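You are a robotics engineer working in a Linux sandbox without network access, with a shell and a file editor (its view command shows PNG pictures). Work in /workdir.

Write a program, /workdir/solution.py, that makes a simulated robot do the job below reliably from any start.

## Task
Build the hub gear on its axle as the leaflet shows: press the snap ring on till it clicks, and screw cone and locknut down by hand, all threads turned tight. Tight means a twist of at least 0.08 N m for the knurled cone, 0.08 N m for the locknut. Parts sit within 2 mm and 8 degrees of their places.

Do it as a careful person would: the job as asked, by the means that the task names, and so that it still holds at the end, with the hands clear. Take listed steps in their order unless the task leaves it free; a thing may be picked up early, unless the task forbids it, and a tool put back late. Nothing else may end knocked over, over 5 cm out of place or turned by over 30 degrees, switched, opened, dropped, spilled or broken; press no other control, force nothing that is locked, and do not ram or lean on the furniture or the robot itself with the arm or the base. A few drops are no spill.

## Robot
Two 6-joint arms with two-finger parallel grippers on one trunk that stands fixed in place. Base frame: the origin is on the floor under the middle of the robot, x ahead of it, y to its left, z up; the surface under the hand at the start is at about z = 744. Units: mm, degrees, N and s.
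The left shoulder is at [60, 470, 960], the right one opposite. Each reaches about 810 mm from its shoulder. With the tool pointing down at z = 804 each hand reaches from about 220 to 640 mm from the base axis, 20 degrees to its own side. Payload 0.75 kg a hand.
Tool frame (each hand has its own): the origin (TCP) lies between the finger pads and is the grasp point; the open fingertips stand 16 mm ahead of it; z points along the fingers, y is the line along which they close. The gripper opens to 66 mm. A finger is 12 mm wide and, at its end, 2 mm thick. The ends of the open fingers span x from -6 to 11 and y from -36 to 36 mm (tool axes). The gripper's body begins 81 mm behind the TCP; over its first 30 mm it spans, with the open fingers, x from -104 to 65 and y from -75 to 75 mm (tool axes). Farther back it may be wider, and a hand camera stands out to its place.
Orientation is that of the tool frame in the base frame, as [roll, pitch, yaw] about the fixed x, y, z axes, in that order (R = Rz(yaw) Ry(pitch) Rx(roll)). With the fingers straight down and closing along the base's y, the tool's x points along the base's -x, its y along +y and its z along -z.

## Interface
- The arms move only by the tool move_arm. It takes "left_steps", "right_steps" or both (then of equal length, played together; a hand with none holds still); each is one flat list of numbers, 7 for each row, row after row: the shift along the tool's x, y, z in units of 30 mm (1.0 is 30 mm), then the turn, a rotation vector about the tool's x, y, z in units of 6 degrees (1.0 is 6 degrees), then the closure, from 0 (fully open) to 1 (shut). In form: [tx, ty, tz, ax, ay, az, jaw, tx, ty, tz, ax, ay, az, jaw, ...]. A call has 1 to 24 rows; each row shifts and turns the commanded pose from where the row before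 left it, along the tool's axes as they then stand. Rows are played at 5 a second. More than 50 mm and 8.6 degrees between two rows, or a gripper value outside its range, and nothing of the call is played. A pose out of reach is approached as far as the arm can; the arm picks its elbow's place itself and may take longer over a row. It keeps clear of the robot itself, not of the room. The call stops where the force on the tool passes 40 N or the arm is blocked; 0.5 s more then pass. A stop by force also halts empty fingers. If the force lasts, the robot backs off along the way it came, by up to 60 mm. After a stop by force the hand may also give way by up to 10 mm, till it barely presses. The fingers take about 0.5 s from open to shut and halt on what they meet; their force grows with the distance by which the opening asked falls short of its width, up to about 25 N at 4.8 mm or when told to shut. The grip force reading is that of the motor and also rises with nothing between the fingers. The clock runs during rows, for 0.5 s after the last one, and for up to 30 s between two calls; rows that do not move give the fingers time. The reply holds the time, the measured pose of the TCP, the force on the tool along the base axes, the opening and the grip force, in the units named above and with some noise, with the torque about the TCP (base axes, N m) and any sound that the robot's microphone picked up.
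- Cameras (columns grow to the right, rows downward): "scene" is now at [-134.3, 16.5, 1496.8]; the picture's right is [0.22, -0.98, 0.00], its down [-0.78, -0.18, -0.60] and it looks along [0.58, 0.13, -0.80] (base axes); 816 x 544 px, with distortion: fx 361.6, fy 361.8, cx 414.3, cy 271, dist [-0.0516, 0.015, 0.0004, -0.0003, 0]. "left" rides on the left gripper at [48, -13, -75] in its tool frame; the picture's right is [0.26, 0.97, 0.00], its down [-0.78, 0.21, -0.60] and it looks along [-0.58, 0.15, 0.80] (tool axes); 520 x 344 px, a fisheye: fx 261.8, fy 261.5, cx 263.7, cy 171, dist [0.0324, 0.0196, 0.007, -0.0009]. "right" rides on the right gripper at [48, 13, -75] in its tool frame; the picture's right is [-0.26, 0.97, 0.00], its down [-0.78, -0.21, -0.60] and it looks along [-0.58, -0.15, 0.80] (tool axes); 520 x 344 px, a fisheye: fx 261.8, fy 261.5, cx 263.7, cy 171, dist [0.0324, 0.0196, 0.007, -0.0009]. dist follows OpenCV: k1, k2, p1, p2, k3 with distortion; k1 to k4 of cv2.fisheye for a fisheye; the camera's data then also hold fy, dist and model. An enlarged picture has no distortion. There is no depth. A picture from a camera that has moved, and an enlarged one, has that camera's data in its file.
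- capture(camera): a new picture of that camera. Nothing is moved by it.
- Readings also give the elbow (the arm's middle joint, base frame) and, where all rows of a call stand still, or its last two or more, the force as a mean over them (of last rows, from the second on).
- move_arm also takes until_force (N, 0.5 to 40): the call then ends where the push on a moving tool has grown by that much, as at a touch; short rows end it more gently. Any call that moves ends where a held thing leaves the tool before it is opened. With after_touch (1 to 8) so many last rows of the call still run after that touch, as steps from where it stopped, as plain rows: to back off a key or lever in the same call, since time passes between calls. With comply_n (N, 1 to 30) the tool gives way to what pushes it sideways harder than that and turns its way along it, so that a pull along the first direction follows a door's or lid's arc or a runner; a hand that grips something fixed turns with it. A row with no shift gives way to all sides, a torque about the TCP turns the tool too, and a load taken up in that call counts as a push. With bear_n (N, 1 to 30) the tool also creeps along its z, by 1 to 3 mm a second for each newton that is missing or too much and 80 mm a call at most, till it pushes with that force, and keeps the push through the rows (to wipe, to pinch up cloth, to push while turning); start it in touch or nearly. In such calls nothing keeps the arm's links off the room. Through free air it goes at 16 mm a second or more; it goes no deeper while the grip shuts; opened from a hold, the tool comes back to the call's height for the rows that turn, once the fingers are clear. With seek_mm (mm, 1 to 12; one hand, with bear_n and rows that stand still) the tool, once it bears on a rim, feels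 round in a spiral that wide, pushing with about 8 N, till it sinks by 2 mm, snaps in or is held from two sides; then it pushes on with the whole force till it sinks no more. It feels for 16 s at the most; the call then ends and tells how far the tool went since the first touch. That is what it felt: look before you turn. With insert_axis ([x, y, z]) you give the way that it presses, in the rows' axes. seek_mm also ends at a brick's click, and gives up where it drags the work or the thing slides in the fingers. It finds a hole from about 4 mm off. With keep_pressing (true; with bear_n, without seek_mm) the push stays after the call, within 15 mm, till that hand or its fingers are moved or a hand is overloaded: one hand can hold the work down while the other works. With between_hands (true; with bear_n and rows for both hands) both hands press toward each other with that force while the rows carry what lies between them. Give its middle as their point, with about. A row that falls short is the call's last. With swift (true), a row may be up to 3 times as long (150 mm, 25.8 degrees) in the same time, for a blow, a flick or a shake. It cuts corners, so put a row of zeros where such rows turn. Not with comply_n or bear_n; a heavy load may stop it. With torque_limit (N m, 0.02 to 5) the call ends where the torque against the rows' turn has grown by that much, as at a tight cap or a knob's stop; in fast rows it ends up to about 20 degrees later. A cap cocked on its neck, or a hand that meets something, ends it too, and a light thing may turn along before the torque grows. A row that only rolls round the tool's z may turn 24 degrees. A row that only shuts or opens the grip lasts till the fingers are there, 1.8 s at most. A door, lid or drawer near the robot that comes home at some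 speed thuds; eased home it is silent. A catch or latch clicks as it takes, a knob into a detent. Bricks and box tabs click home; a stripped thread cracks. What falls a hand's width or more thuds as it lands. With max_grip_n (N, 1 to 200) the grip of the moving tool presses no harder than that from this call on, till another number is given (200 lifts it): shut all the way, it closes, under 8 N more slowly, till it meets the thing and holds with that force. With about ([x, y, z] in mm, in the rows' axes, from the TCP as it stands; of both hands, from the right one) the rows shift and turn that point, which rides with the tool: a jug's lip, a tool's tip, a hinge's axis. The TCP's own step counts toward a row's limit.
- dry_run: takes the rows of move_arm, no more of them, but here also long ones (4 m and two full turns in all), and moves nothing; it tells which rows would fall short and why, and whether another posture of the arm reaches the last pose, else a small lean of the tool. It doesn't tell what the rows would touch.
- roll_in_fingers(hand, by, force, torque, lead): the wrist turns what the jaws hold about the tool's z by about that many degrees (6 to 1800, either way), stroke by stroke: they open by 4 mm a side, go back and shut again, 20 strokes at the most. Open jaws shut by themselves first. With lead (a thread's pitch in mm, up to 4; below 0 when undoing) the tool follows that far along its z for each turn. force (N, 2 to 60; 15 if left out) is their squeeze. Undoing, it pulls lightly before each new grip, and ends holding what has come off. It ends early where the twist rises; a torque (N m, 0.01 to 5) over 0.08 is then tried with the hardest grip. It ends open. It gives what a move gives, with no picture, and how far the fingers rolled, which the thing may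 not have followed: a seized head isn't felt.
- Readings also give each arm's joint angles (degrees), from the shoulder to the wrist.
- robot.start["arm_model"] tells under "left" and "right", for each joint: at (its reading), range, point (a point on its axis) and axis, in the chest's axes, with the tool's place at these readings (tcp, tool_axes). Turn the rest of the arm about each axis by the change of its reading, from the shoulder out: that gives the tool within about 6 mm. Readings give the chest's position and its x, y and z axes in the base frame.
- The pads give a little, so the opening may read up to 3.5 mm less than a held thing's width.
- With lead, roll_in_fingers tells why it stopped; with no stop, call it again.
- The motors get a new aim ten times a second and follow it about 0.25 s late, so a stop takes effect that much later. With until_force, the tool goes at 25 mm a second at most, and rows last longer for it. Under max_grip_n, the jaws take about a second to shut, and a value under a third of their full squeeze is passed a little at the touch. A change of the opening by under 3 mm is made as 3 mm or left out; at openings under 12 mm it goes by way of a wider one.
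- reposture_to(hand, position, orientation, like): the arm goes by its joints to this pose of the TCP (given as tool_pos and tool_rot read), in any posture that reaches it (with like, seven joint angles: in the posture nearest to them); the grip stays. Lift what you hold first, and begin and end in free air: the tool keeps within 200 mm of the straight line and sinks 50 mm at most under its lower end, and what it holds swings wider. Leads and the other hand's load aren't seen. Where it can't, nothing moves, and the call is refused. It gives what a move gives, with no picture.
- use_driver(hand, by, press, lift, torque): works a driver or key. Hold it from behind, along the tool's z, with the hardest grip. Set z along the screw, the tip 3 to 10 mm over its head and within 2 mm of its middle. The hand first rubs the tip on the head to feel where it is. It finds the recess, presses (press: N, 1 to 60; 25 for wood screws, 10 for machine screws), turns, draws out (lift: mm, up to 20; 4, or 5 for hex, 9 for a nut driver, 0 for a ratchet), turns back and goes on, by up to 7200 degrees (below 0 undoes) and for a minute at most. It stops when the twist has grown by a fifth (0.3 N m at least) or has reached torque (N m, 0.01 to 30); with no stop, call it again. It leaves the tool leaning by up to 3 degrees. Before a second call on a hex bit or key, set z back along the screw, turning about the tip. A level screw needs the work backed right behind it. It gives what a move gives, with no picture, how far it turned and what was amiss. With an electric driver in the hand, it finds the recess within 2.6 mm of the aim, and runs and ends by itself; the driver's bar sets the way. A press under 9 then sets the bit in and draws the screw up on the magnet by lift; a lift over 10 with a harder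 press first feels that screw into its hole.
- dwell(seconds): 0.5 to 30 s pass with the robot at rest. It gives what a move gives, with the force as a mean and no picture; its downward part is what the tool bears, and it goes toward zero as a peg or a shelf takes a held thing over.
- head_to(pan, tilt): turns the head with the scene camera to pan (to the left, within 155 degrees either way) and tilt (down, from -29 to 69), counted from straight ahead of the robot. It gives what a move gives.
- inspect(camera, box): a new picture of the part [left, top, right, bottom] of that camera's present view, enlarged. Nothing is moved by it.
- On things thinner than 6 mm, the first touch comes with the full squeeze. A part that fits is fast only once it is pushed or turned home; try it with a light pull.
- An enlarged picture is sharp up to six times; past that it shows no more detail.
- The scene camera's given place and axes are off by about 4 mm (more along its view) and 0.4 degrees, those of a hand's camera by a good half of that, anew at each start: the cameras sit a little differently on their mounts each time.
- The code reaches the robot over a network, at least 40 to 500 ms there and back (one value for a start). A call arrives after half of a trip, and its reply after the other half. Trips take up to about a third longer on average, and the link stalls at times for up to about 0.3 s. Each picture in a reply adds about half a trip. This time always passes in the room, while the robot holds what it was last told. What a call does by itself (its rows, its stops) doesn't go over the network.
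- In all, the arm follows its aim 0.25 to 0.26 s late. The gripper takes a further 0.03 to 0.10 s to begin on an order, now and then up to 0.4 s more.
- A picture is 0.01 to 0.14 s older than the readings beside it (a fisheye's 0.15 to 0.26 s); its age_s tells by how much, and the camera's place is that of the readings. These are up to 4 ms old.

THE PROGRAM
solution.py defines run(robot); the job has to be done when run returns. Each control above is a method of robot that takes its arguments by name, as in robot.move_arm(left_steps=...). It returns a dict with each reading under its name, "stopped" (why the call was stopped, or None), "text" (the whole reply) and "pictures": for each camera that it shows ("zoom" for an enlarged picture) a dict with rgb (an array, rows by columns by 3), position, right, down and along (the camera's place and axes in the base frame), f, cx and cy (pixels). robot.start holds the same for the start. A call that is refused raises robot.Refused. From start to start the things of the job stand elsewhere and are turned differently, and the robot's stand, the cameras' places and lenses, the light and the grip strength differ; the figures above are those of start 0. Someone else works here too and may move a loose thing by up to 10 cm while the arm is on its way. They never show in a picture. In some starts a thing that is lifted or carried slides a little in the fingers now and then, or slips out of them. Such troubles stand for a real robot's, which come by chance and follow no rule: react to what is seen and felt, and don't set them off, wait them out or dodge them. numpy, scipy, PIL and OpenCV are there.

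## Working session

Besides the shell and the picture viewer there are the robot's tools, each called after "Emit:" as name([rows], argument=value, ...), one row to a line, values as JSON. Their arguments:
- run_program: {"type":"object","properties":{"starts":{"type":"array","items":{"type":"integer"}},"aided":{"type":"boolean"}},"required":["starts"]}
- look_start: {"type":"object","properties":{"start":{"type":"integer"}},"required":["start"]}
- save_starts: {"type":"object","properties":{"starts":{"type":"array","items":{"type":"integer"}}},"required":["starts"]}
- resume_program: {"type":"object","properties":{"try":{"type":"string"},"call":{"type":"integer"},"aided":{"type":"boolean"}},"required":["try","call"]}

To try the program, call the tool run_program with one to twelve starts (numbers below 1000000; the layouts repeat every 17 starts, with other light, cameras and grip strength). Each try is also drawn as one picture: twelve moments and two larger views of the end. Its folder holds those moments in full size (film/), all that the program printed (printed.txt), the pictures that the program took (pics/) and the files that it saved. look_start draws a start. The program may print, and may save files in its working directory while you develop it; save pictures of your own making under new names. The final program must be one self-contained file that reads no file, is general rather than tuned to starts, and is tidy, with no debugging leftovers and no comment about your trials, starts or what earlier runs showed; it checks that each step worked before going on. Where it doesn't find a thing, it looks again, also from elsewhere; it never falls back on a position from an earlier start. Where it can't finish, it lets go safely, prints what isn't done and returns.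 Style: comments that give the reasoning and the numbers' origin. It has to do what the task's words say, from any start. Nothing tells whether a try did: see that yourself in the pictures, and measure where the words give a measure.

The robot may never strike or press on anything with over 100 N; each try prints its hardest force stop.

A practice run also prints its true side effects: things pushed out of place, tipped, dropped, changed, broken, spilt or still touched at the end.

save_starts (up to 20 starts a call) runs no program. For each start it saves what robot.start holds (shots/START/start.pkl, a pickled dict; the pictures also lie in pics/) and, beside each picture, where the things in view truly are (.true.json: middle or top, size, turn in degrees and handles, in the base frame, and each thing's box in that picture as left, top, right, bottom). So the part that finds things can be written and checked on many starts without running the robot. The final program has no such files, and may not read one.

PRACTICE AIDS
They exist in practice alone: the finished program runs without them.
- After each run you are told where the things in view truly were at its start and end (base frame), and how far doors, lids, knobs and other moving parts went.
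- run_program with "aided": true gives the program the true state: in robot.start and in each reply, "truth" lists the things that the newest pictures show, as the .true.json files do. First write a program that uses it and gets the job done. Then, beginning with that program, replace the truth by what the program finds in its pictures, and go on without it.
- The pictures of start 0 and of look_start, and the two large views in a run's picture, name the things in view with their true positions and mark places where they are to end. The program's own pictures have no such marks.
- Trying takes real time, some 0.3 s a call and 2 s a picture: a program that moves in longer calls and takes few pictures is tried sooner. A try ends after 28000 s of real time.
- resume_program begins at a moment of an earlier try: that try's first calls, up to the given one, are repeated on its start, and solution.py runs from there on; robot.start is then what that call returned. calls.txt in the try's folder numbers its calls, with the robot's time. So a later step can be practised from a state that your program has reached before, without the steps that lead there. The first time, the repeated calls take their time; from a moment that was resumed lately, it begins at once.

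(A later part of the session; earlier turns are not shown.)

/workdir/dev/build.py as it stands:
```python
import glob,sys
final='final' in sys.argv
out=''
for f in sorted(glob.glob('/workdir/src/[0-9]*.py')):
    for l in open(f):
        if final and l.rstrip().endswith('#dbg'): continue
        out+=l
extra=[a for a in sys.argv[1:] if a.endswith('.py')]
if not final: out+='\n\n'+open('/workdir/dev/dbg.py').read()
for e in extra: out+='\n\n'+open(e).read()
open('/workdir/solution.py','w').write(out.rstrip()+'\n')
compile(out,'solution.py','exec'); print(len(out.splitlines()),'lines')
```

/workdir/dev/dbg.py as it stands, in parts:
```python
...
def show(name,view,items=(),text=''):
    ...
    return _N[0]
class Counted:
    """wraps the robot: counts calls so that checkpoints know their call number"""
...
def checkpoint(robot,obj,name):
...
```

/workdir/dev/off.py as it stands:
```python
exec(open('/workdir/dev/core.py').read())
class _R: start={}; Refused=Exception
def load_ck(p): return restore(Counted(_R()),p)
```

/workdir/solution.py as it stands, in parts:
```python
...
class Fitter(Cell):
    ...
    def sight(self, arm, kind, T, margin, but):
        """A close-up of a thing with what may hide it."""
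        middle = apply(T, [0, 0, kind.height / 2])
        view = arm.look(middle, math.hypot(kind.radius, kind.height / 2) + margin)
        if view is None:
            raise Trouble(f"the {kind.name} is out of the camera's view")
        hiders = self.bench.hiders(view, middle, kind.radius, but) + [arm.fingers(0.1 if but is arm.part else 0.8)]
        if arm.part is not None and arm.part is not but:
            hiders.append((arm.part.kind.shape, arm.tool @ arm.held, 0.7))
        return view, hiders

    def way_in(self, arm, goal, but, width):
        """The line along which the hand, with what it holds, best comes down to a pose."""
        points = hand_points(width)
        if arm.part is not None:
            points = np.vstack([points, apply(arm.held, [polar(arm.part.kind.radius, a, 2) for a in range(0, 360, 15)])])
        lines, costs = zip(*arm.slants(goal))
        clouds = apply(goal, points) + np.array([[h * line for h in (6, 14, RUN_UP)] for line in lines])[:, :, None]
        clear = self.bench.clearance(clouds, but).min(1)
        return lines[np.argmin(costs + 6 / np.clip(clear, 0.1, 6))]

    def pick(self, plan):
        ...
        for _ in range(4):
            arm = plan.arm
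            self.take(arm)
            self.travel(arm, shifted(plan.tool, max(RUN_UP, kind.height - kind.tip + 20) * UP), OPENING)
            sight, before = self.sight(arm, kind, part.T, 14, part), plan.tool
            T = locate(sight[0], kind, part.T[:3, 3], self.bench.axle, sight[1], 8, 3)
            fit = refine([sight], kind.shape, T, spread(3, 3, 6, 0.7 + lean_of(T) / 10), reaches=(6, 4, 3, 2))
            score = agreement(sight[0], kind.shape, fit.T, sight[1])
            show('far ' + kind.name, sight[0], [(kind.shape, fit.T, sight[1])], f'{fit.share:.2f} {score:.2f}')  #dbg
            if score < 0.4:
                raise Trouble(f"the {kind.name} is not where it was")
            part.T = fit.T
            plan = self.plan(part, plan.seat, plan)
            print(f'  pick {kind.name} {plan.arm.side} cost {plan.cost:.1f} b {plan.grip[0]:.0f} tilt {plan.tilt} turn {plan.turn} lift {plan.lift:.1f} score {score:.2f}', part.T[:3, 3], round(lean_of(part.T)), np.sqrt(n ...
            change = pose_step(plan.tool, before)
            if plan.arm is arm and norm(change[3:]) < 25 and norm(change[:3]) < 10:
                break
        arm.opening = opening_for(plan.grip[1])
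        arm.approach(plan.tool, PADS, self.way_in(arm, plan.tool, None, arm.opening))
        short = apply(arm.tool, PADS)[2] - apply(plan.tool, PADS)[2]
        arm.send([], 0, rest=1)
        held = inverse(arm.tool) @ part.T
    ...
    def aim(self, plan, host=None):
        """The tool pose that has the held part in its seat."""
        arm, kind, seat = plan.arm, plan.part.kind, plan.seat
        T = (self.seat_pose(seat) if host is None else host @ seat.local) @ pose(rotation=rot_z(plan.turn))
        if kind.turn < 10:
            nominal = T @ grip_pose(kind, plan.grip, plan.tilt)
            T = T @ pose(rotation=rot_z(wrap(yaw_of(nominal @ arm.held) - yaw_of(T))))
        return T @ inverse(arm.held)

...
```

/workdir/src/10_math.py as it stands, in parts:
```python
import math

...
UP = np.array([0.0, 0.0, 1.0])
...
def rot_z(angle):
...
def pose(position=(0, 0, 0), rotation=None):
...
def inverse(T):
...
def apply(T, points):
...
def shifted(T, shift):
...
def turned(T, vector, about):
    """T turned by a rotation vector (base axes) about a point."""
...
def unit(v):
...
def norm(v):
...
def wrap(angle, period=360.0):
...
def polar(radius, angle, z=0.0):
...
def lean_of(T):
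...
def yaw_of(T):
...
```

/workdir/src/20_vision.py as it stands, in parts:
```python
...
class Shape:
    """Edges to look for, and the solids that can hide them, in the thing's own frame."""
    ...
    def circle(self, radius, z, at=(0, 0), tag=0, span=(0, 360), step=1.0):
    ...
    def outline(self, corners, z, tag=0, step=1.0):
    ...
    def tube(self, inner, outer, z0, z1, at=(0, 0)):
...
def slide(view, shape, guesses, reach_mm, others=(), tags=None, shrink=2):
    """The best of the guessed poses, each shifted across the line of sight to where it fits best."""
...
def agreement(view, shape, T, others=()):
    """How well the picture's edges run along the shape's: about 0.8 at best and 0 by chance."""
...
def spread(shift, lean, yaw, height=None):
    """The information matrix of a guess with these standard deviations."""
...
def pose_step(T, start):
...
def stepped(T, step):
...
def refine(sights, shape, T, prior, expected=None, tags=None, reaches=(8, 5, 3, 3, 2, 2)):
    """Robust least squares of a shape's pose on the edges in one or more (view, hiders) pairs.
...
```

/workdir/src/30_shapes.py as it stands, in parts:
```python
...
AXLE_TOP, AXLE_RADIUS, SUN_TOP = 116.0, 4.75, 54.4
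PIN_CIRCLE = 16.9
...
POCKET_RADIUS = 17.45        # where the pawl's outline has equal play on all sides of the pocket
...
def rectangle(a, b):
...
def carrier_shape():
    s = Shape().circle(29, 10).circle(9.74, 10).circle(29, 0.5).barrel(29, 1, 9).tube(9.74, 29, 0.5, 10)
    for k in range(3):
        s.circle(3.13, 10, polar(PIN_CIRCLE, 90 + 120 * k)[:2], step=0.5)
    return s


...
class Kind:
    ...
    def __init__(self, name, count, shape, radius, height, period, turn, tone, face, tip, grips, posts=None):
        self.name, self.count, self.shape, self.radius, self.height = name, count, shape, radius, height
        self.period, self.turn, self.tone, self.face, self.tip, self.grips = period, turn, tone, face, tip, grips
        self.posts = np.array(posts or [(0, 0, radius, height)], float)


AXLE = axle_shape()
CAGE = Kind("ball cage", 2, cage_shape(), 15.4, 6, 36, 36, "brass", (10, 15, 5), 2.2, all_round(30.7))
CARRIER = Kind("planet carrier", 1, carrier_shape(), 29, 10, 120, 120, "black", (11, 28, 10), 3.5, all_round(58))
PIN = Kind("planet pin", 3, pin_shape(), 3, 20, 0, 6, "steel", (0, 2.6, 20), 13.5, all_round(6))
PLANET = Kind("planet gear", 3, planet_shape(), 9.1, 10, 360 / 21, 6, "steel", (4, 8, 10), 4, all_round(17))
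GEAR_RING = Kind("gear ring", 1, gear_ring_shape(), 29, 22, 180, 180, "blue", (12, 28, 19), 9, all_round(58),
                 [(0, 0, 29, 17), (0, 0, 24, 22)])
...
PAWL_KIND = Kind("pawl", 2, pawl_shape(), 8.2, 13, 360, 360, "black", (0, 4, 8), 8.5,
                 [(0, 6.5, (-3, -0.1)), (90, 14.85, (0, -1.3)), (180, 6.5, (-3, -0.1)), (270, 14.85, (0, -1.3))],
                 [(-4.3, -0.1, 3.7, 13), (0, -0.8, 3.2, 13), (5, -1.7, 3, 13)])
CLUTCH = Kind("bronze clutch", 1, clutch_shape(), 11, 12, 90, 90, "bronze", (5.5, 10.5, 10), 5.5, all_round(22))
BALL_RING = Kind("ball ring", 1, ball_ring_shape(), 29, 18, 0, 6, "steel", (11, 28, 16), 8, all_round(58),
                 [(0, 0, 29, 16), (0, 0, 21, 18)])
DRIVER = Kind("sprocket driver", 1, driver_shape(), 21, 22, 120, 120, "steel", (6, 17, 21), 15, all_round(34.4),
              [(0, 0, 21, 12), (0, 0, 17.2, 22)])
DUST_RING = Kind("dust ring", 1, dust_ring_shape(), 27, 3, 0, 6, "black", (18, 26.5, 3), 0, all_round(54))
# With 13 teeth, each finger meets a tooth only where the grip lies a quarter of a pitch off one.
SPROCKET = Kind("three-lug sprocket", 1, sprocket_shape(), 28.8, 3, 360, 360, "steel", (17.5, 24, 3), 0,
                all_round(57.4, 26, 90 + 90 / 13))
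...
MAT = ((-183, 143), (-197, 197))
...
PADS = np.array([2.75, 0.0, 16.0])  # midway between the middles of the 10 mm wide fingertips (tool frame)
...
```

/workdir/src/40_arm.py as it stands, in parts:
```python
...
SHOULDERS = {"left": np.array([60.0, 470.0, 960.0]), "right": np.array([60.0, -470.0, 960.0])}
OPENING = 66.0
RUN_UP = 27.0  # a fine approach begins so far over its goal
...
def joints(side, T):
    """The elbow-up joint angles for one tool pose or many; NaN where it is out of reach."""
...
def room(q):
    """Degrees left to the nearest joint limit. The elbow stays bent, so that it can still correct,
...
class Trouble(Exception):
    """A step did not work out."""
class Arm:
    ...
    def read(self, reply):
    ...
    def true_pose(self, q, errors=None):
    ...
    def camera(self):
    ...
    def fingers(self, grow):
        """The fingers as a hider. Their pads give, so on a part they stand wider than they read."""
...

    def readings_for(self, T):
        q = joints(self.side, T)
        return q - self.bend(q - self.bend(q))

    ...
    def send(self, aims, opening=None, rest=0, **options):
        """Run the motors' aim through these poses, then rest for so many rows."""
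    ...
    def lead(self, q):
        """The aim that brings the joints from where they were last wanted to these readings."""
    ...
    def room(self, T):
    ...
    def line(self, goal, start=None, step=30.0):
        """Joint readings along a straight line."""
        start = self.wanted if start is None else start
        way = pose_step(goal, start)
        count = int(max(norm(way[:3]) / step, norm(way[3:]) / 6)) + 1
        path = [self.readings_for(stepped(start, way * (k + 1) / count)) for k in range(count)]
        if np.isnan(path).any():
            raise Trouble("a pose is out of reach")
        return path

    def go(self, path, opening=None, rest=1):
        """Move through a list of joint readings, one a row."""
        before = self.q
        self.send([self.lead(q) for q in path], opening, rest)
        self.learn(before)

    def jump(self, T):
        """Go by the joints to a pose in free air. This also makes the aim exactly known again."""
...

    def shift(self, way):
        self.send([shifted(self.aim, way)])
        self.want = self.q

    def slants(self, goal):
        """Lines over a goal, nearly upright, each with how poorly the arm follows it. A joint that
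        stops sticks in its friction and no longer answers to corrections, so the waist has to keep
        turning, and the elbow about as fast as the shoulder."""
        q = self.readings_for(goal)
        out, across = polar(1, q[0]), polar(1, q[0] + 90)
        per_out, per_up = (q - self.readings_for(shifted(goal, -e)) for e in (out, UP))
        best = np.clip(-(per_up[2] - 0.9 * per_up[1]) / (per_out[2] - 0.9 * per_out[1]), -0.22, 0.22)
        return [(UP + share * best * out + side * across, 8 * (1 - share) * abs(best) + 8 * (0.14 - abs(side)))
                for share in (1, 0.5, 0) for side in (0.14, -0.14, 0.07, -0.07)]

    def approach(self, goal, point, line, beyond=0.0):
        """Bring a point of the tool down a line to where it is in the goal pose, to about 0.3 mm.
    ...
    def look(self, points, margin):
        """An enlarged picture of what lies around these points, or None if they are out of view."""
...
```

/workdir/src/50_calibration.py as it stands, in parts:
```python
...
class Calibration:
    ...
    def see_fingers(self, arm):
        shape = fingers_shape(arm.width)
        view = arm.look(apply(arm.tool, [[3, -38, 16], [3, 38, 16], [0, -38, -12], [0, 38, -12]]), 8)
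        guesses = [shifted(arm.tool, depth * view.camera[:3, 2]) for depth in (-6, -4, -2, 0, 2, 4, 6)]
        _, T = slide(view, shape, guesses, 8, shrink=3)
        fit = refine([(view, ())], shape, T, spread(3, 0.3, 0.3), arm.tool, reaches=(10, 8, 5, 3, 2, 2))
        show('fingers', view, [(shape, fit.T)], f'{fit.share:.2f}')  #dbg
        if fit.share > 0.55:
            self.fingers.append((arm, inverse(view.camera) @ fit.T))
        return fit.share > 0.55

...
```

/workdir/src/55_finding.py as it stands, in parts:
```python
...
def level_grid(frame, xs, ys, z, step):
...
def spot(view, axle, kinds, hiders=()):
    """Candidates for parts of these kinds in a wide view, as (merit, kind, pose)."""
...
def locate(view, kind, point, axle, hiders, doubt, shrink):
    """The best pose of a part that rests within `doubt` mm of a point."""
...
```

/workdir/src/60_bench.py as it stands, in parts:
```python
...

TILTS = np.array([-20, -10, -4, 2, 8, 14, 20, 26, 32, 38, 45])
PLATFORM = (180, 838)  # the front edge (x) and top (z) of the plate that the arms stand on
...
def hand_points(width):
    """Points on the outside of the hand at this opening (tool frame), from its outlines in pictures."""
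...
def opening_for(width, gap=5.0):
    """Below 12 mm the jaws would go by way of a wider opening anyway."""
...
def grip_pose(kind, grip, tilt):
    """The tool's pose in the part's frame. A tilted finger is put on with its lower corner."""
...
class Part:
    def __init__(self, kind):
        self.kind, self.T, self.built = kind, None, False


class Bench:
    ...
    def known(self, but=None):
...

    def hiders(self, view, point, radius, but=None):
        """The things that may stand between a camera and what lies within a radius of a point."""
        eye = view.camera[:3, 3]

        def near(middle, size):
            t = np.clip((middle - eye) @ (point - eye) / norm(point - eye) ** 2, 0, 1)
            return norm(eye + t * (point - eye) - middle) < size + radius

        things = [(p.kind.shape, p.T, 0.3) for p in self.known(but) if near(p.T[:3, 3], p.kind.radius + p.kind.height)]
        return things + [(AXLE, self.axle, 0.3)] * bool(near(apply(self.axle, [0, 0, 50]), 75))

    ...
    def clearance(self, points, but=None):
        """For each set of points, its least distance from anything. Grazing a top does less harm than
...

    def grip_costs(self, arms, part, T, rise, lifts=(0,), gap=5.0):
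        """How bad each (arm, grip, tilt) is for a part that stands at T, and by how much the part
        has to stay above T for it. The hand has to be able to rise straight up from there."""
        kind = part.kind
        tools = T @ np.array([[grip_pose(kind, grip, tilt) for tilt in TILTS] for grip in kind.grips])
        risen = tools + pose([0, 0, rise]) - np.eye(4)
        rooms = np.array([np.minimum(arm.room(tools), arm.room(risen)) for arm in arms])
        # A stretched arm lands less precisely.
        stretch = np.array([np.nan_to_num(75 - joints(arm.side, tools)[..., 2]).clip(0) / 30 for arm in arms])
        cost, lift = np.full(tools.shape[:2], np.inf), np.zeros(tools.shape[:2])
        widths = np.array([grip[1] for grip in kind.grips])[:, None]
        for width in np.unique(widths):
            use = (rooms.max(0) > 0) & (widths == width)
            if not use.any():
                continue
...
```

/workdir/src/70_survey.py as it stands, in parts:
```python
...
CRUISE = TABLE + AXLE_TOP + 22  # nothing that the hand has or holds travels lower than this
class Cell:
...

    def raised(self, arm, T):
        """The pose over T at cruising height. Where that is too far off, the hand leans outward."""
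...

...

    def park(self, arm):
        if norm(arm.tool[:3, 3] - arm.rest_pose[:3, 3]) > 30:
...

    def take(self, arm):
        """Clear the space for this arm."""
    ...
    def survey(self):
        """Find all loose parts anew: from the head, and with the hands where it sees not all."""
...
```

View /workdir/m0.png

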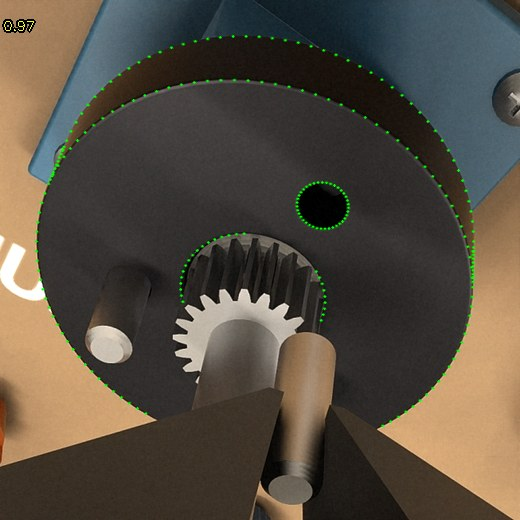

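```bash
cd /workdir; python3 - <<'E'
s=open('src/30_shapes.py').read()
s=s.replace("s = Shape().circle(29, 10).circle(9.74, 10).circle(29, 0.5)","s = Shape().circle(29, 9.7).circle(9.74, 10).circle(29, 0.5)")
s=s.replace("""        self.posts = np.array(posts or [(0, 0, radius, height)], float)
""","""        self.posts = np.array(posts or [(0, 0, radius, height)], float)
        bore = min([tube[0] for tube in shape.tubes], default=0)
        self.rims = np.array([polar(r, a, z) for r in (radius, bore) for z in (0, height) for a in range(0, 360, 15)])
""")
open('src/30_shapes.py','w').write(s)

s=open('src/60_bench.py').read()
s=s.replace("TILTS = np.array([-20, -10, -4, 2, 8, 14, 20, 26, 32, 38, 45])","TILTS = np.arange(-28, 45, 6)")
s=s.replace("""        self.kind, self.T, self.built = kind, None, False
""","""        self.kind, self.T, self.seat = kind, None, None  # no pose while it is held or lost

    @property
    def built(self):
        return self.seat is not None
""")
s=s.replace("""    def hiders(self, view, point, radius, but=None):""","""    def move(self, part, T):
        \"\"\"Give a part a new pose, and take along what is built onto it.\"\"\"
        for other in self.known():
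            if other.built and other.seat.host is part:
                self.move(other, T @ inverse(part.T) @ other.T)
        part.T = T

    def hiders(self, view, point, radius, but=None):""")
a=s.index("    def grip_costs(")
s=s[:a]+'''    def grip_costs(self, arms, part, T, rise=40.0, lifts=(0,), gap=5.0, care=1.0):
        """How bad each (arm, grip, tilt) is for a part that stands at T, and by how much the part
        has to stay above T for it. The hand has to be able to rise straight up from there."""
        kind = part.kind
        tools = T @ np.array([[grip_pose(kind, grip, tilt) for tilt in TILTS] for grip in kind.grips])
        risen = tools + pose([0, 0, rise]) - np.eye(4)
        rooms = np.array([np.minimum(arm.room(tools), arm.room(risen)) for arm in arms])
        cost, lift = np.full(tools.shape[:2], np.inf), np.zeros(tools.shape[:2])
        widths = np.array([grip[1] for grip in kind.grips])[:, None]
        for width in np.unique(widths):
            use = (rooms.max(0) > 0) & (widths == width)
            if not use.any():
                continue
            hand = np.vstack([hand_points(width), hand_points(opening_for(width, gap))[:140]])
            cloud = hand @ np.swapaxes(tools[use][:, :3, :3], 1, 2) + tools[use][:, None, :3, 3]
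            for height in lifts:
                clear = self.clearance(cloud + height * UP, part)
                new = np.where(clear > 1, 5 / np.clip(clear, 1, 10) + 0.25 * height, np.inf)
                lift[use] = np.where(new < cost[use], height, lift[use])
                cost[use] = np.minimum(new, cost[use])
        # The axle should not stand between the camera and the part.
        sight, to_axle = (tools @ pose([48, 0, -75]))[..., :2, 3] - T[:2, 3], self.axle[:2, 3] - T[:2, 3]
        along = np.clip((sight @ to_axle) / (sight ** 2).sum(-1), 0, 0.6)[..., None]
        hidden = (np.linalg.norm(along * sight - to_axle, axis=-1) < 11) & (norm(to_axle) > 11)
        # A stretched arm lands less precisely: to 0.3 mm at an elbow angle of 70, to 1 mm at 35.
        stretch = np.array([np.nan_to_num(75 - joints(arm.side, tools)[..., 2]).clip(0) / 30 for arm in arms])
        cost = cost + 8 / (np.clip(rooms, 0, 30) + 3) + ((TILTS - 2) / 30) ** 2 + care * (stretch ** 2 + hidden) / 2
        return np.where(rooms > 0, cost, np.inf), lift

    def free_spots(self, part):
        """Places on the mat where a part can be laid, each with the room around it."""
        spots = level_grid(self.axle, *(np.add(span, (1, -1) * np.array(part.kind.radius + 12)) for span in MAT), 0, 12)
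        spots, posts = spots.reshape(-1, 3), self.posts(part)
        gaps = (np.linalg.norm(spots[:, None, :2] - posts[:, :2], axis=2) - posts[:, 2]).min(1) - part.kind.radius
        return [(spot, gap) for spot, gap in zip(spots, gaps) if gap > 8]


'''
open('src/60_bench.py','w').write(s)

s=open('src/70_survey.py').read()
a=s.index("    def raised(self, arm, T):"); b=s.index("    def park(self, arm):")
s=s[:a]+'''    def raised(self, arm, T, height=CRUISE):
        """The pose over T with all of the hand above a height. Where that is too far off, the hand
        leans outward."""
        points = arm.outline(OPENING)
        out = unit((T[:3, 3] - SHOULDERS[arm.side]) * [1, 1, 0])
        least = min(28, np.nan_to_num(joints(arm.side, T)[2], nan=28) - 0.1)
        for lean in range(0, 60, 2):
            high = turned(T, lean * np.cross(out, UP), apply(T, PADS))
            high = shifted(high, max(0, height - apply(high, points)[:, 2].min()) * UP)
            if joints(arm.side, high)[2] > least:
                return high
        raise Trouble("a pose is out of reach")

    def ascent(self, arm, T):
        """Joint readings from a pose up to cruising height."""
        lowest = apply(T, arm.outline(OPENING))[:, 2].min()
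        heights = np.linspace(lowest, CRUISE, max(int((CRUISE - lowest) / 20), 0) + 2)
        return [arm.readings_for(self.raised(arm, T, height)) for height in heights]

    def travel(self, arm, goal, opening=None, rest=2):
        """Up to cruising height, across by the joints, and straight down."""
        path, down = self.ascent(arm, arm.wanted)[1:], self.ascent(arm, goal)[::-1]
        start, end = path[-1], down[0]
        length = norm(arm.true_pose(start)[:3, 3] - arm.true_pose(end)[:3, 3])
        count = int(max((np.abs(end - start) / [4, 4, 4, 8, 8, 8]).max(), length / 35)) + 1
        across = [arm.readings_for(self.raised(arm, arm.true_pose(start + (end - start) * k / count)))
                  for k in range(count + 1)]
        # The arm cuts corners, so it pauses at both.
        arm.go(path + across + down, opening, rest)

'''+s[b:]
open('src/70_survey.py','w').write(s)

s=open('src/40_arm.py').read()
s=s.replace('''    def readings_for(self, T):''','''    def outline(self, width):
        """Points on the hand and on what it holds (tool frame)."""
        points = hand_points(width)
        return points if self.part is None else np.vstack([points, apply(self.held, self.part.kind.rims)])

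    def readings_for(self, T):''')
s=s.replace('''    def shift(self, way):''','''    def rise(self, height, rest=1):
        self.go(self.line(shifted(self.wanted, height * UP), step=8), rest=rest)

    def shift(self, way):''')
s=s.replace('''        before = self.q
        self.send([self.lead(q) for q in path], opening, rest)''','''        if np.isnan(path).any():
            raise Trouble("a pose is out of reach")
        before = self.q
        self.send([self.lead(q) for q in path], opening, rest)''')
s=s.replace('''        path = [self.readings_for(stepped(start, way * (k + 1) / count)) for k in range(count)]
        if np.isnan(path).any():
            raise Trouble("a pose is out of reach")
        return path
''','''        return [self.readings_for(stepped(start, way * (k + 1) / count)) for k in range(count)]
''')
s=s.replace('''        return [(UP + share * best * out + side * across, 8 * (1 - share) * abs(best) + 8 * (0.14 - abs(side)))
                for share in (1, 0.5, 0) for side in (0.14, -0.14, 0.07, -0.07)]
''','''        lines = [(UP + share * best * out + side * across, 8 * (1 - share) * abs(best) + 8 * (0.14 - abs(side)))
                 for share in (1, 0.5, 0) for side in (0.14, -0.14, 0.07, -0.07)]
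        return [(line, cost + 100 * (self.room(shifted(goal, RUN_UP * line)) < -0.9)) for line, cost in lines]
''')
open('src/40_arm.py','w').write(s)
E
cat > src/75_planning.py <<'E'
# ---------------------------------------------------------------------------------------------
# Choosing which hand takes which part, and how.
# ---------------------------------------------------------------------------------------------

RELAY = 3.0  # the cost of laying a part down on its way, to take it anew


class Seat:
    """Where a part belongs: its pose in the frame of its host (None: the axle), the height over
    that at which it meets something to slide onto, and from how high it may be let go."""

    def __init__(self, host, local, mouth=0.0, drop=0.0):
        self.host, self.local, self.mouth, self.drop = host, local, mouth, drop
        self.costs = self.lifts = None


class Plan:
    def __init__(self, cost, arm, part, grip, tilt, seat=None, turn=0.0, lift=0.0):
        self.cost, self.arm, self.part, self.grip, self.tilt = cost, arm, part, grip, tilt
        self.seat, self.turn, self.lift = seat, turn, lift

    @property
    def hold(self):
        return grip_pose(self.part.kind, self.grip, self.tilt)

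    @property
    def tool(self):
        return self.part.T @ self.hold


class Planner(Cell):
    def seat_pose(self, seat):
        return (self.bench.axle if seat.host is None else seat.host.T) @ seat.local

    def rate_seat(self, part, seat):
        lifts = np.linspace(0, seat.drop, math.ceil(seat.drop / 1.5) + 1)
        seat.costs, seat.lifts = self.bench.grip_costs(self.arms, part, self.seat_pose(seat), seat.mouth + RUN_UP,
                                                       lifts, 3, 2.5 if seat.mouth else 1)
        if part.kind is PAWL_KIND and seat.mouth:
            seat.costs[:, ::2] = np.inf
        return seat.costs.min()

    def match(self, part, costs, seat):
        """The best way to take a part, whose grips have these costs, straight to a seat."""
        kind, best = part.kind, Plan(np.inf, None, part, None, None)
        for turn in range(0, 360, kind.turn):
            shift = round(turn / 360 * len(kind.grips))
            total = costs + np.roll(seat.costs, -shift, 1)
            a, g, t = np.unravel_index(total.argmin(), total.shape)
            if total[a, g, t] < best.cost:
                best = Plan(total[a, g, t], self.arms[a], part, kind.grips[g], TILTS[t], seat, turn,
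                            seat.lifts[(g + shift) % len(kind.grips), t])
        return best

    def stopovers(self, part, arms):
        """A few roomy places on the mat that these arms reach well, as seats."""
        def badness(spot):
            return 40 / min(spot[1], 30) + sum(max(norm((spot[0] - SHOULDERS[a.side])[:2]) - 470, 0) / 40 for a in arms)

        chosen = []
        for point, _ in sorted(self.bench.free_spots(part), key=badness):
            if len(chosen) < 3 and all(norm(point - other) > 30 for other in chosen):
                chosen.append(point)
        seats = [Seat(None, inverse(self.bench.axle) @ pose(point, rot_z(yaw)), drop=0.0)
                 for point in chosen for yaw in range(0, part.kind.turn, 30 if part.kind is PAWL_KIND else 60)]
        return [seat for seat in seats if self.rate_seat(part, seat) < np.inf]

    def choose(self, parts, seats):
        """The next move: the easiest one of the best pairing of parts and seats. Where no one grip
        suits both ends, the move goes to a stopover on the mat."""
        picks = {part: self.bench.grip_costs(self.arms, part, part.T)[0] for part in parts}
        plans = {(part, seat): self.match(part, picks[part], seat) for part in parts for seat in seats}

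        def cost(pair):
            return min(plans[pair].cost, picks[pair[0]].min() + pair[1].costs.min() + RELAY, 100)

        pairings = [list(zip(order, others)) for order in permutations(parts) for others in permutations(seats)]
        part, seat = min(min(pairings, key=lambda pairs: sum(map(cost, pairs))), key=cost)
        best, least = plans[part, seat], plans[part, seat].cost
        print('  choose', part.kind.name, f'direct {least:.1f} pick {picks[part].min():.1f} seat {seat.costs.min():.1f}')  #dbg
        if cost((part, seat)) < least:
            ends = [self.arms[costs.min((1, 2)).argmin()] for costs in (picks[part], seat.costs)]
            for stop in self.stopovers(part, ends):
                first = self.match(part, picks[part], stop)
                total = first.cost + self.match(part, stop.costs, seat).cost
                if total < least:
                    best, least = first, total
        if least == np.inf:
            raise Trouble(f"no hand can take the {part.kind.name} to its place")
        return best


E
cat > src/80_handling.py <<'E'
# ---------------------------------------------------------------------------------------------
# Picking parts up and putting them in their places. Each arm keeps an error of its own of some
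# tenths of a mm, so the hand that does a job measures both the part and the place with its camera.
# ---------------------------------------------------------------------------------------------

class Fitter(Planner):
    def sight(self, arm, kind, T, margin, but):
        """A close-up of a thing, with what may hide it."""
        middle = apply(T, [0, 0, kind.height / 2])
        view = arm.look(middle, math.hypot(kind.radius, kind.height / 2) + margin)
        if view is None:
            raise Trouble(f"the {kind.name} is out of the camera's view")
        hiders = self.bench.hiders(view, middle, kind.radius, but) + [arm.fingers(0.1 if but is arm.part else 0.8)]
        if arm.part is not None and arm.part is not but:
            hiders.append((arm.part.kind.shape, arm.tool @ arm.held, 0.7))
        return view, hiders

    def see_loose(self, arm, part):
        kind = part.kind
        view, hiders = self.sight(arm, kind, part.T, 14, part)
        T = locate(view, kind, part.T[:3, 3], self.bench.axle, hiders, 8, 3)
        T = refine([(view, hiders)], kind.shape, T, spread(3, 3, 6, 0.7 + lean_of(T) / 10), reaches=(6, 4, 3, 2)).T
        score = agreement(view, kind.shape, T, hiders)
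        show('far ' + kind.name, view, [(kind.shape, T, hiders)], f'{score:.2f}')  #dbg
        print(f'    loose {kind.name} score {score:.2f} lean {lean_of(T):.0f}', pose_step(T, part.T)[:3], T[:3, 3])  #dbg
        if score < 0.42:
            raise Trouble(f"the {kind.name} is not where it was")
        part.T = T

    def see_held(self, arm):
        """Measure how the part lies in the fingers; it may have slid."""
        kind, expected = arm.part.kind, arm.tool @ arm.held
        view, hiders = self.sight(arm, kind, expected, 6, arm.part)
        best = (-1, None)
        for T, bonus in ((expected, 0.05), (slide(view, kind.shape, [expected], 5, hiders, shrink=3)[1], 0)):
            fit = refine([(view, hiders)], kind.shape, T, spread(1.0, 1.2, 4, 0.6), expected, reaches=(12, 8, 5, 3, 2, 2))
            best = max(best, (agreement(view, kind.shape, fit.T, hiders) + bonus, fit.T), key=lambda b: b[0])
        score, T = best
        show('held ' + kind.name, view, [(kind.shape, T, hiders)], f'{score:.2f}')  #dbg
        print(f'    held {kind.name} score {score:.2f} w {arm.width}', pose_step(inverse(arm.tool) @ T, arm.held))  #dbg
        if score < 0.3:
            raise Trouble(f"the {kind.name} does not lie in the hand as it should")
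        arm.held = inverse(arm.tool) @ T

    def see_stand(self, arm):
        axle = self.bench.axle
        view = arm.look(apply(axle, [[x, y, 0] for x, y in rectangle(32, 32)] + [[0, 0, AXLE_TOP]]), 4)
        if view is None:
            return axle
        hiders = [(p.kind.shape, p.T, 0.7) for p in self.bench.known() if p.built] + [arm.fingers(1.5)]
        if arm.part is not None:
            hiders.append((arm.part.kind.shape, arm.tool @ arm.held, 0.7))
        fit = refine([(view, hiders)], AXLE, axle, spread(0.8, 0.08, 0.3, 0.4), reaches=(6, 4, 3, 2))
        show('stand', view, [(AXLE, fit.T, hiders)], f'{fit.share:.2f}')  #dbg
        print(f'    stand share {fit.share:.2f} n {fit.count}', pose_step(fit.T, axle))  #dbg
        return fit.T

    def see_built(self, arm, part):
        """Measure a part that sits on the axle: it has some play there and may have turned."""
        kind = part.kind
        view, hiders = self.sight(arm, kind, part.T, 4, part)
        expected = self.seat_pose(part.seat)
        expected[:3, :3] = rot_z(yaw_of(part.T))
        guesses = [expected @ pose(rotation=rot_z(yaw)) for yaw in (0, -4, 4, -8, 8, -12, 12)[:7 if kind.period else 1]]
        _, T = slide(view, kind.shape, guesses, 2, hiders, shrink=2)
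        expected[:3, :3] = T[:3, :3]
        fit = refine([(view, hiders)], kind.shape, T, spread(0.8, 0.3, 3, 0.4), expected, reaches=(10, 7, 5, 3, 2, 2))
        show('built ' + kind.name, view, [(kind.shape, fit.T, hiders)], f'{fit.share:.2f}')  #dbg
        print(f'    built {kind.name} share {fit.share:.2f}', pose_step(fit.T, self.seat_pose(part.seat)))  #dbg
        self.bench.move(part, fit.T)
        return fit.T

    def see_host(self, arm, seat):
        if not seat.mouth:
            return self.bench.axle
        return self.see_stand(arm) if seat.host is None else self.see_built(arm, seat.host)

    def height_over(self, arm, part, T, span):
        """How high the part is seen over a pose that it should have, or None if it isn't seen there."""
        kind = part.kind
        view, hiders = self.sight(arm, kind, shifted(T, span / 2 * UP), 3 + span / 2, part)
        fits = [refine([(view, hiders)], kind.shape, shifted(T, height * UP), spread(0.5, 1.5, 4, 0.7),
                       reaches=(9, 6, 4, 3, 2)).T for height in np.arange(0, span + 1, 1.5)]
        scores = [agreement(view, kind.shape, fit, hiders) - 0.01 * k for k, fit in enumerate(fits)]
        seen = fits[np.argmax(scores)]
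        show('check ' + kind.name, view, [(kind.shape, seen, hiders)], f'{max(scores):.2f}')  #dbg
        print(f'    check {kind.name} score {max(scores):.2f}', pose_step(seen, T), np.array(scores))  #dbg
        if max(scores) < 0.35 or lean_of(seen) > 5:
            return None
        part.T = pose(T[:3, 3], rot_z(yaw_of(seen)))
        return seen[2, 3] - T[2, 3]

    def way_in(self, arm, goal, width):
        """The line along which the hand, with what it holds, best comes down to a pose."""
        lines, costs = zip(*arm.slants(goal))
        steps = np.array([[height * line for height in (7, 14, RUN_UP)] for line in lines])
        clear = self.bench.clearance(apply(goal, arm.outline(width)) + steps[:, :, None]).min(1)
        return lines[np.argmin(costs + 6 / np.clip(clear, 0.1, 6))]

    def hover(self, plan):
        kind = plan.part.kind
        self.take(plan.arm)
        self.travel(plan.arm, shifted(plan.tool, max(RUN_UP, kind.height - kind.tip + 20) * UP), OPENING)

    def grasp(self, plan):
        """Come down over a part with open fingers and shut them on it."""
        arm, part, width = plan.arm, plan.part, plan.grip[1]
        arm.opening = opening_for(width)
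        arm.approach(plan.tool, PADS, self.way_in(arm, plan.tool, arm.opening))
        short = (apply(arm.tool, PADS) - apply(plan.tool, PADS))[2]
        if short < 2.5:
            arm.send([], 0, rest=1)
        print(f'    shut: short {short:.1f} width {arm.width} of {width}', pose_step(arm.tool, plan.tool))  #dbg
        # The pads give, so the opening reads about 1 mm less than the part is wide.
        if short >= 2.5 or abs(arm.width + 1 - width) > 2:
            arm.go([arm.q], opening_for(width), rest=3)
            arm.rise(30)
            raise Trouble(f"the fingers did not get hold of the {part.kind.name}")
        arm.held = inverse(arm.tool) @ part.T
        arm.held[1, 3] -= apply(arm.held, [*plan.grip[2], part.kind.tip])[1]

    def pick(self, plan):
        """Take a loose part. The close look may call for another grip, and that for another look."""
        part, kind = plan.part, plan.part.kind
        for _ in range(4):
            self.hover(plan)
            before, tool = plan, plan.tool
            self.see_loose(plan.arm, part)
            other = [[[0.6 * (arm is not plan.arm) + 0.3 * (grip is not plan.grip) + 0.3 * (tilt != plan.tilt)
                       for tilt in TILTS] for grip in kind.grips] for arm in self.arms]
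            plan = self.match(part, self.bench.grip_costs(self.arms, part, part.T)[0] + other, plan.seat)
            if plan.cost > before.cost + 4:
                raise Trouble(f"the {kind.name} lies otherwise than it seemed")
            change = pose_step(plan.tool, tool)
            if plan.arm is before.arm and norm(change[3:]) < 25 and norm(change[:3]) < 10:
                break
        else:
            raise Trouble(f"no grip on the {kind.name} is settled on")
        print(f'  pick {kind.name} {plan.arm.side} cost {plan.cost:.1f} b {plan.grip[0]:.0f} tilt {plan.tilt} turn {plan.turn} lift {plan.lift:.1f}')  #dbg
        self.grasp(plan)
        plan.arm.part, part.T = part, None
        plan.arm.rise(25, rest=2)
        self.see_held(plan.arm)
        return plan

    def aim(self, plan, host=None):
        """The tool pose that has the held part in its seat."""
        arm, seat = plan.arm, plan.seat
        T = (self.seat_pose(seat) if host is None else host @ seat.local) @ pose(rotation=rot_z(plan.turn))
        if plan.part.kind.turn < 10:
            T = T @ pose(rotation=rot_z(wrap(yaw_of(T @ plan.hold @ arm.held) - yaw_of(T))))
        return T @ inverse(arm.held)

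    def sink(self, arm, goal, point, lag):
        """Go straight down to a pose and 2 mm beyond. The soft arm pushes with about 1.3 N for each mm
        that it falls behind, so it gives up at a lag. Returns how far over the pose it stays."""
        height = above = (apply(arm.tool, point) - apply(goal, point))[2]
        trace = []  #dbg
        while True:
            trace.append((height, *(apply(arm.tool, point) - apply(goal, point))[:2], above - height))  #dbg
            step = min(lag - max(above - height, 0), height + 2, 4.5)
            if step < 1:
                print('    sink', *[f'{h:.0f}:{l:.1f}' for h, _, _, l in trace], np.array(trace[-1][1:3]))  #dbg
                return above
            arm.shift(-step * UP)
            height, above = height - step, (apply(arm.tool, point) - apply(goal, point))[2]

    def insert(self, plan):
        """Bring the held part into its seat; where it lands on the rim, look again and try again.
        Returns the pose of the seat."""
        arm, seat = plan.arm, plan.seat
        # Parts that go beside the axle first come down a little farther from it.
        away = (self.seat_pose(seat) - self.bench.axle)[:3, 3] * [1, 1, 0]
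        away = 4 * unit(away) * (10 < norm(away) < 25)
        self.travel(arm, shifted(self.aim(plan), (seat.mouth + RUN_UP) * UP + away))
        for attempt in range(12):
            self.see_held(arm)
            host = self.see_host(arm, seat)
            goal, point = self.aim(plan, host), arm.held[:3, 3]
            entry = shifted(goal, seat.mouth * UP)
            arm.approach(entry, point, self.way_in(arm, entry, arm.width), 1.0)
            above = self.sink(arm, shifted(goal, (plan.lift + 2 * (plan.lift > 0)) * UP), point, 4.5 + attempt // 4 * 1.5)
            above += 2 * (plan.lift > 0)
            print(f'    attempt {attempt}: above {above:.1f} lift {plan.lift:.1f} mouth {seat.mouth:.0f}')  #dbg
            if above < 2.5 and (not seat.mouth or above + plan.lift < seat.mouth - 2.2):
                return host @ seat.local
            arm.go([arm.q] + arm.line(shifted(goal, (seat.mouth + RUN_UP) * UP), arm.tool, 6), rest=2)
        raise Trouble(f"the {plan.part.kind.name} does not go into its place")

    def let_go(self, arm, width):
        """Take the push off, open a little and rise."""
        arm.go([arm.q], rest=0)
        arm.send([], opening_for(width, 3), rest=1)
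        arm.part = None
        arm.rise(30, rest=2)

    def put(self, plan):
        arm, part, seat = plan.arm, plan.part, plan.seat
        T = self.insert(plan)
        part.T = pose(T[:3, 3], rot_z(yaw_of(arm.tool @ arm.held)))
        self.let_go(arm, plan.grip[1])
        if seat.mouth:
            height = self.height_over(arm, part, part.T, min(seat.mouth, 8))
            if height is None or height > 1.9:
                print('NOT SEATED', part.kind.name, height)  #dbg
            part.seat = seat

    def stroke(self, plan, angle, drop=0.0, **options):
        """Swing the hand about the axle, sinking by so many mm on the way."""
        arm, start, axis = plan.arm, plan.arm.wanted, self.bench.axle[:3, 3]
        shares = np.linspace(0, 1, int(abs(angle) / 8) + 2)[1:]
        arm.send([arm.lead(arm.readings_for(shifted(turned(start, angle * s * UP, axis), -drop * s * UP))) for s in shares],
                 rest=1, **options)

    def plan_stroke(self, part, angle):
        """The grip for the longest easy stroke, up to an angle, on a part that sits on the axle."""
        kind = part.kind
        costs = worst = self.bench.grip_costs(self.arms, part, part.T, RUN_UP, gap=4, care=0.5)[0]
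        step, best = math.copysign(360 / len(kind.grips), angle), None
        for k in range(1, math.ceil(angle / step - 0.01) + 1):
            worst = np.maximum(worst, np.roll(costs, -k * int(np.sign(angle)), 1))
            a, g, t = np.unravel_index(worst.argmin(), worst.shape)
            if worst[a, g, t] > costs.min() + 1.5:
                break
            best = Plan(worst[a, g, t], self.arms[a], part, kind.grips[g], TILTS[t], turn=step * min(k, angle / step))
        if best is None or best.cost == np.inf:
            raise Trouble(f"no hand can turn the {kind.name}")
        return best

    def turn(self, part, yaw):
        """Turn a part that sits on the axle to a yaw."""
        for _ in range(6):
            if abs(wrap(yaw - yaw_of(part.T))) < 3:
                return
            plan = self.plan_stroke(part, wrap(yaw - yaw_of(part.T)))
            print(f'  turn {part.kind.name} {plan.arm.side} by {plan.turn:.0f} tilt {plan.tilt} cost {plan.cost:.1f}')  #dbg
            self.hover(plan)
            self.see_built(plan.arm, part)
            self.grasp(plan)
            self.stroke(plan, plan.turn)
            self.bench.move(part, part.T @ pose(rotation=rot_z(wrap(yaw_of(plan.arm.tool @ plan.arm.held) - yaw_of(part.T)))))
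            self.let_go(plan.arm, plan.grip[1])
            self.see_built(plan.arm, part)


E
cat > src/90_job.py <<'E'
# ---------------------------------------------------------------------------------------------
# The job, in the leaflet's order.
# ---------------------------------------------------------------------------------------------

class Job(Fitter):
    def top(self, kind):
        return [p for p in self.bench.parts if p.kind is kind and p.built][-1]

    def on_axle(self, height, mouth=AXLE_TOP, drop=2.0):
        """A seat around the axle, turned as the leaflet draws it."""
        return [Seat(None, pose([0, 0, height], rot_z(-90)), mouth - height, drop)]

    def on(self, kind, point, mouth, drop, yaws=(0,)):
        """Seats at a point of a built part, repeated at these angles about its axis."""
        return [Seat(self.top(kind), pose(rotation=rot_z(yaw)) @ pose(point), mouth, drop) for yaw in yaws]

    def steps(self):
        """Each kind of part with its seats; heights were measured on the kit."""
        yield CAGE, self.on_axle(29, 53, 4)
        yield CARRIER, self.on_axle(35, SUN_TOP)
        yield PIN, self.on(CARRIER, [0, PIN_CIRCLE, 3], 7, 3, (0, 120, 240))
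        yield PLANET, self.on(CARRIER, [0, PIN_CIRCLE, 10], 13, 4, (0, 120, 240))
        yield GEAR_RING, self.on_axle(45)
        yield PAWL_KIND, self.on(GEAR_RING, [0, POCKET_RADIUS, 17], 5, 1, (0, 180))
        yield CLUTCH, self.on_axle(62)
        yield BALL_RING, self.on(GEAR_RING, [0, 0, 17], 13, 2)
        yield CAGE, self.on(BALL_RING, [0, 0, 15], 6, 3)
        yield DRIVER, self.on_axle(75)
        yield DUST_RING, self.on(DRIVER, [0, 0, 12], 10, 2)
        yield SPROCKET, self.on(DRIVER, [0, 0, 15], 7, 2)

    def ease(self, part, seat):
        """The hand can hardly reach over the axle into the carrier's far hole, so the carrier is
        turned by a third, which leaves it standing as before."""
        host, start = seat.host, seat.host.T
        yaws = [-90 + 120 * (round((yaw_of(start) + 90) / 120) + k) for k in (-1, 1)]
        costs = []
        for yaw in yaws:
            self.bench.move(host, pose(start[:3, 3], rot_z(yaw)))
            costs.append(self.rate_seat(part, seat))
        self.bench.move(host, start)
        self.turn(host, yaws[np.argmin(costs)])
        self.rate_seat(part, seat)

    def fill(self, kind, seats):
        """Get one more part into one of these free seats, or a step nearer to it."""
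        parts = [p for p in self.bench.known() if p.kind is kind and not p.built]
        if not parts:
            raise Trouble(f"no {kind.name} is to be seen")
        costs = [self.rate_seat(parts[0], seat) for seat in seats]
        if kind in (PIN, PLANET) and min(costs) > 5:
            self.ease(parts[0], seats[np.argmin(costs)])
        self.put(self.pick(self.choose(parts, seats)))

    def lay_down(self, arm):
        """Put what the hand holds on a free place of the mat, in the grip that it has."""
        part, tool = arm.part, inverse(arm.held)
        grips = [(g, t) for g in range(len(part.kind.grips)) for t in range(len(TILTS))]
        g, t = min(grips, key=lambda gt: norm(pose_step(grip_pose(part.kind, part.kind.grips[gt[0]], TILTS[gt[1]]), tool)[3:]))
        costs = np.full((2, len(part.kind.grips), len(TILTS)), np.inf)
        costs[self.arms.index(arm), g, t] = 0
        plan = min((self.match(part, costs, seat) for seat in self.stopovers(part, [arm])), key=lambda p: p.cost)
        self.put(plan)

    def recover(self):
        for arm in self.arms:
            if arm.part is not None and arm.width > 2:
                self.lay_down(arm)
            arm.part = None
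            self.travel(arm, self.raised(arm, arm.wanted))
            arm.jump(self.raised(arm, arm.wanted, CRUISE + 20))
        self.survey()

    def build(self, kind, seats):
        for _ in range(6 + 2 * len(seats)):
            free = [seat for seat in seats if all(p.seat is not seat for p in self.bench.parts)]
            if not free:
                return
            try:
                self.fill(kind, free)
                checkpoint(self.robot, self, f'{sum(p.built for p in self.bench.parts):02d}')  #dbg
            except Trouble as trouble:
                print(f"Trouble: {trouble}. Looking at the bench again.")
                self.recover()
        raise Trouble(f"the {kind.name} could not be fitted")


def run(robot):
    robot = Counted(robot)  #dbg
    job = Job(robot)
    job.start()
    checkpoint(robot, job, '00')  #dbg
    for kind, seats in job.steps():
        job.build(kind, seats)
E
sed -i 's/^import math$/import math\nfrom itertools import permutations/' src/10_math.py
python3 dev/build.py; python3 - <<'E'
exec(open('/workdir/dev/off.py').read())
import time
job=load_ck('runs/015_start0/ck/start.pkl'); job.__class__=Job
for p in job.bench.parts: p.__dict__.pop('built'); p.seat=None
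for kind,seats in job.steps():
    for k in range(len(seats)):
        t=time.time()
        free=[s for s in seats if all(p.seat is not s for p in job.bench.parts)]
        parts=[p for p in job.bench.known() if p.kind is kind and not p.built]
        [job.rate_seat(parts[0],s) for s in free]
        pl=job.choose(parts,free); print(pl.arm.side,pl.tilt,pl.lift,round(pl.cost,1),pl.seat.mouth,round(time.time()-t,1))
        s=pl.seat if pl.seat.mouth else free[0]; pl.part.seat=s; pl.part.T=job.seat_pose(s)
E
```

```text
1874 lines
  choose ball cage direct 2.4 pick 1.2 seat 1.2
left 2 0.0 2.4 24 0.9
  choose planet carrier direct 1.5 pick 0.7 seat 0.8
left 2 0.0 1.5 19.4 0.5
  choose planet pin direct 3.5 pick 0.8 seat 2.5
left 14 3.0 3.5 7 1.4
  choose planet pin direct 3.9 pick 0.8 seat 2.6
right 20 3.0 3.9 7 1.0
  choose planet pin direct 4.0 pick 0.7 seat 3.1
left 14 3.0 4.0 7 0.5
  choose planet gear direct 2.6 pick 1.0 seat 1.5
left 8 0.0 2.6 13 2.0
  choose planet gear direct 2.8 pick 1.2 seat 1.6
left 2 0.0 2.8 13 1.3
  choose planet gear direct 2.8 pick 0.9 seat 1.6
left -4 0.0 2.8 13 0.7
  choose gear ring direct 2.0 pick 0.7 seat 1.2
left 2 0.0 2.0 71.0 0.5
  choose pawl direct 2.1 pick 0.9 seat 1.2
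left 8 0.0 2.1 5 0.1
  choose pawl direct 8.2 pick 0.8 seat 1.4
right 2 0.0 1.5 0.0 0.6
  choose bronze clutch direct 2.6 pick 0.8 seat 1.7
left 2 2.0 2.6 54.0 0.8
  choose ball ring direct 2.3 pick 1.1 seat 1.1
left 8 0.0 2.3 13 0.5
  choose ball cage direct 3.7 pick 1.6 seat 2.1
left 2 3.0 3.7 6 0.6
  choose sprocket driver direct 2.1 pick 0.9 seat 0.8
left 8 0.0 2.1 41.0 0.5
  choose dust ring direct 3.9 pick 1.3 seat 1.1
right 20 0.0 3.9 10 0.6
  choose three-lug sprocket direct 5.2 pick 1.9 seat 1.9
left 20 2.0 5.2 7 0.2
```

```bash
cd /workdir; sed -i 's/sprocket_shape(), 28.8, 3, 360, 360,/sprocket_shape(), 28.8, 3, 360, 120,/' src/30_shapes.py; python3 dev/build.py
```

```text
1874 lines
```

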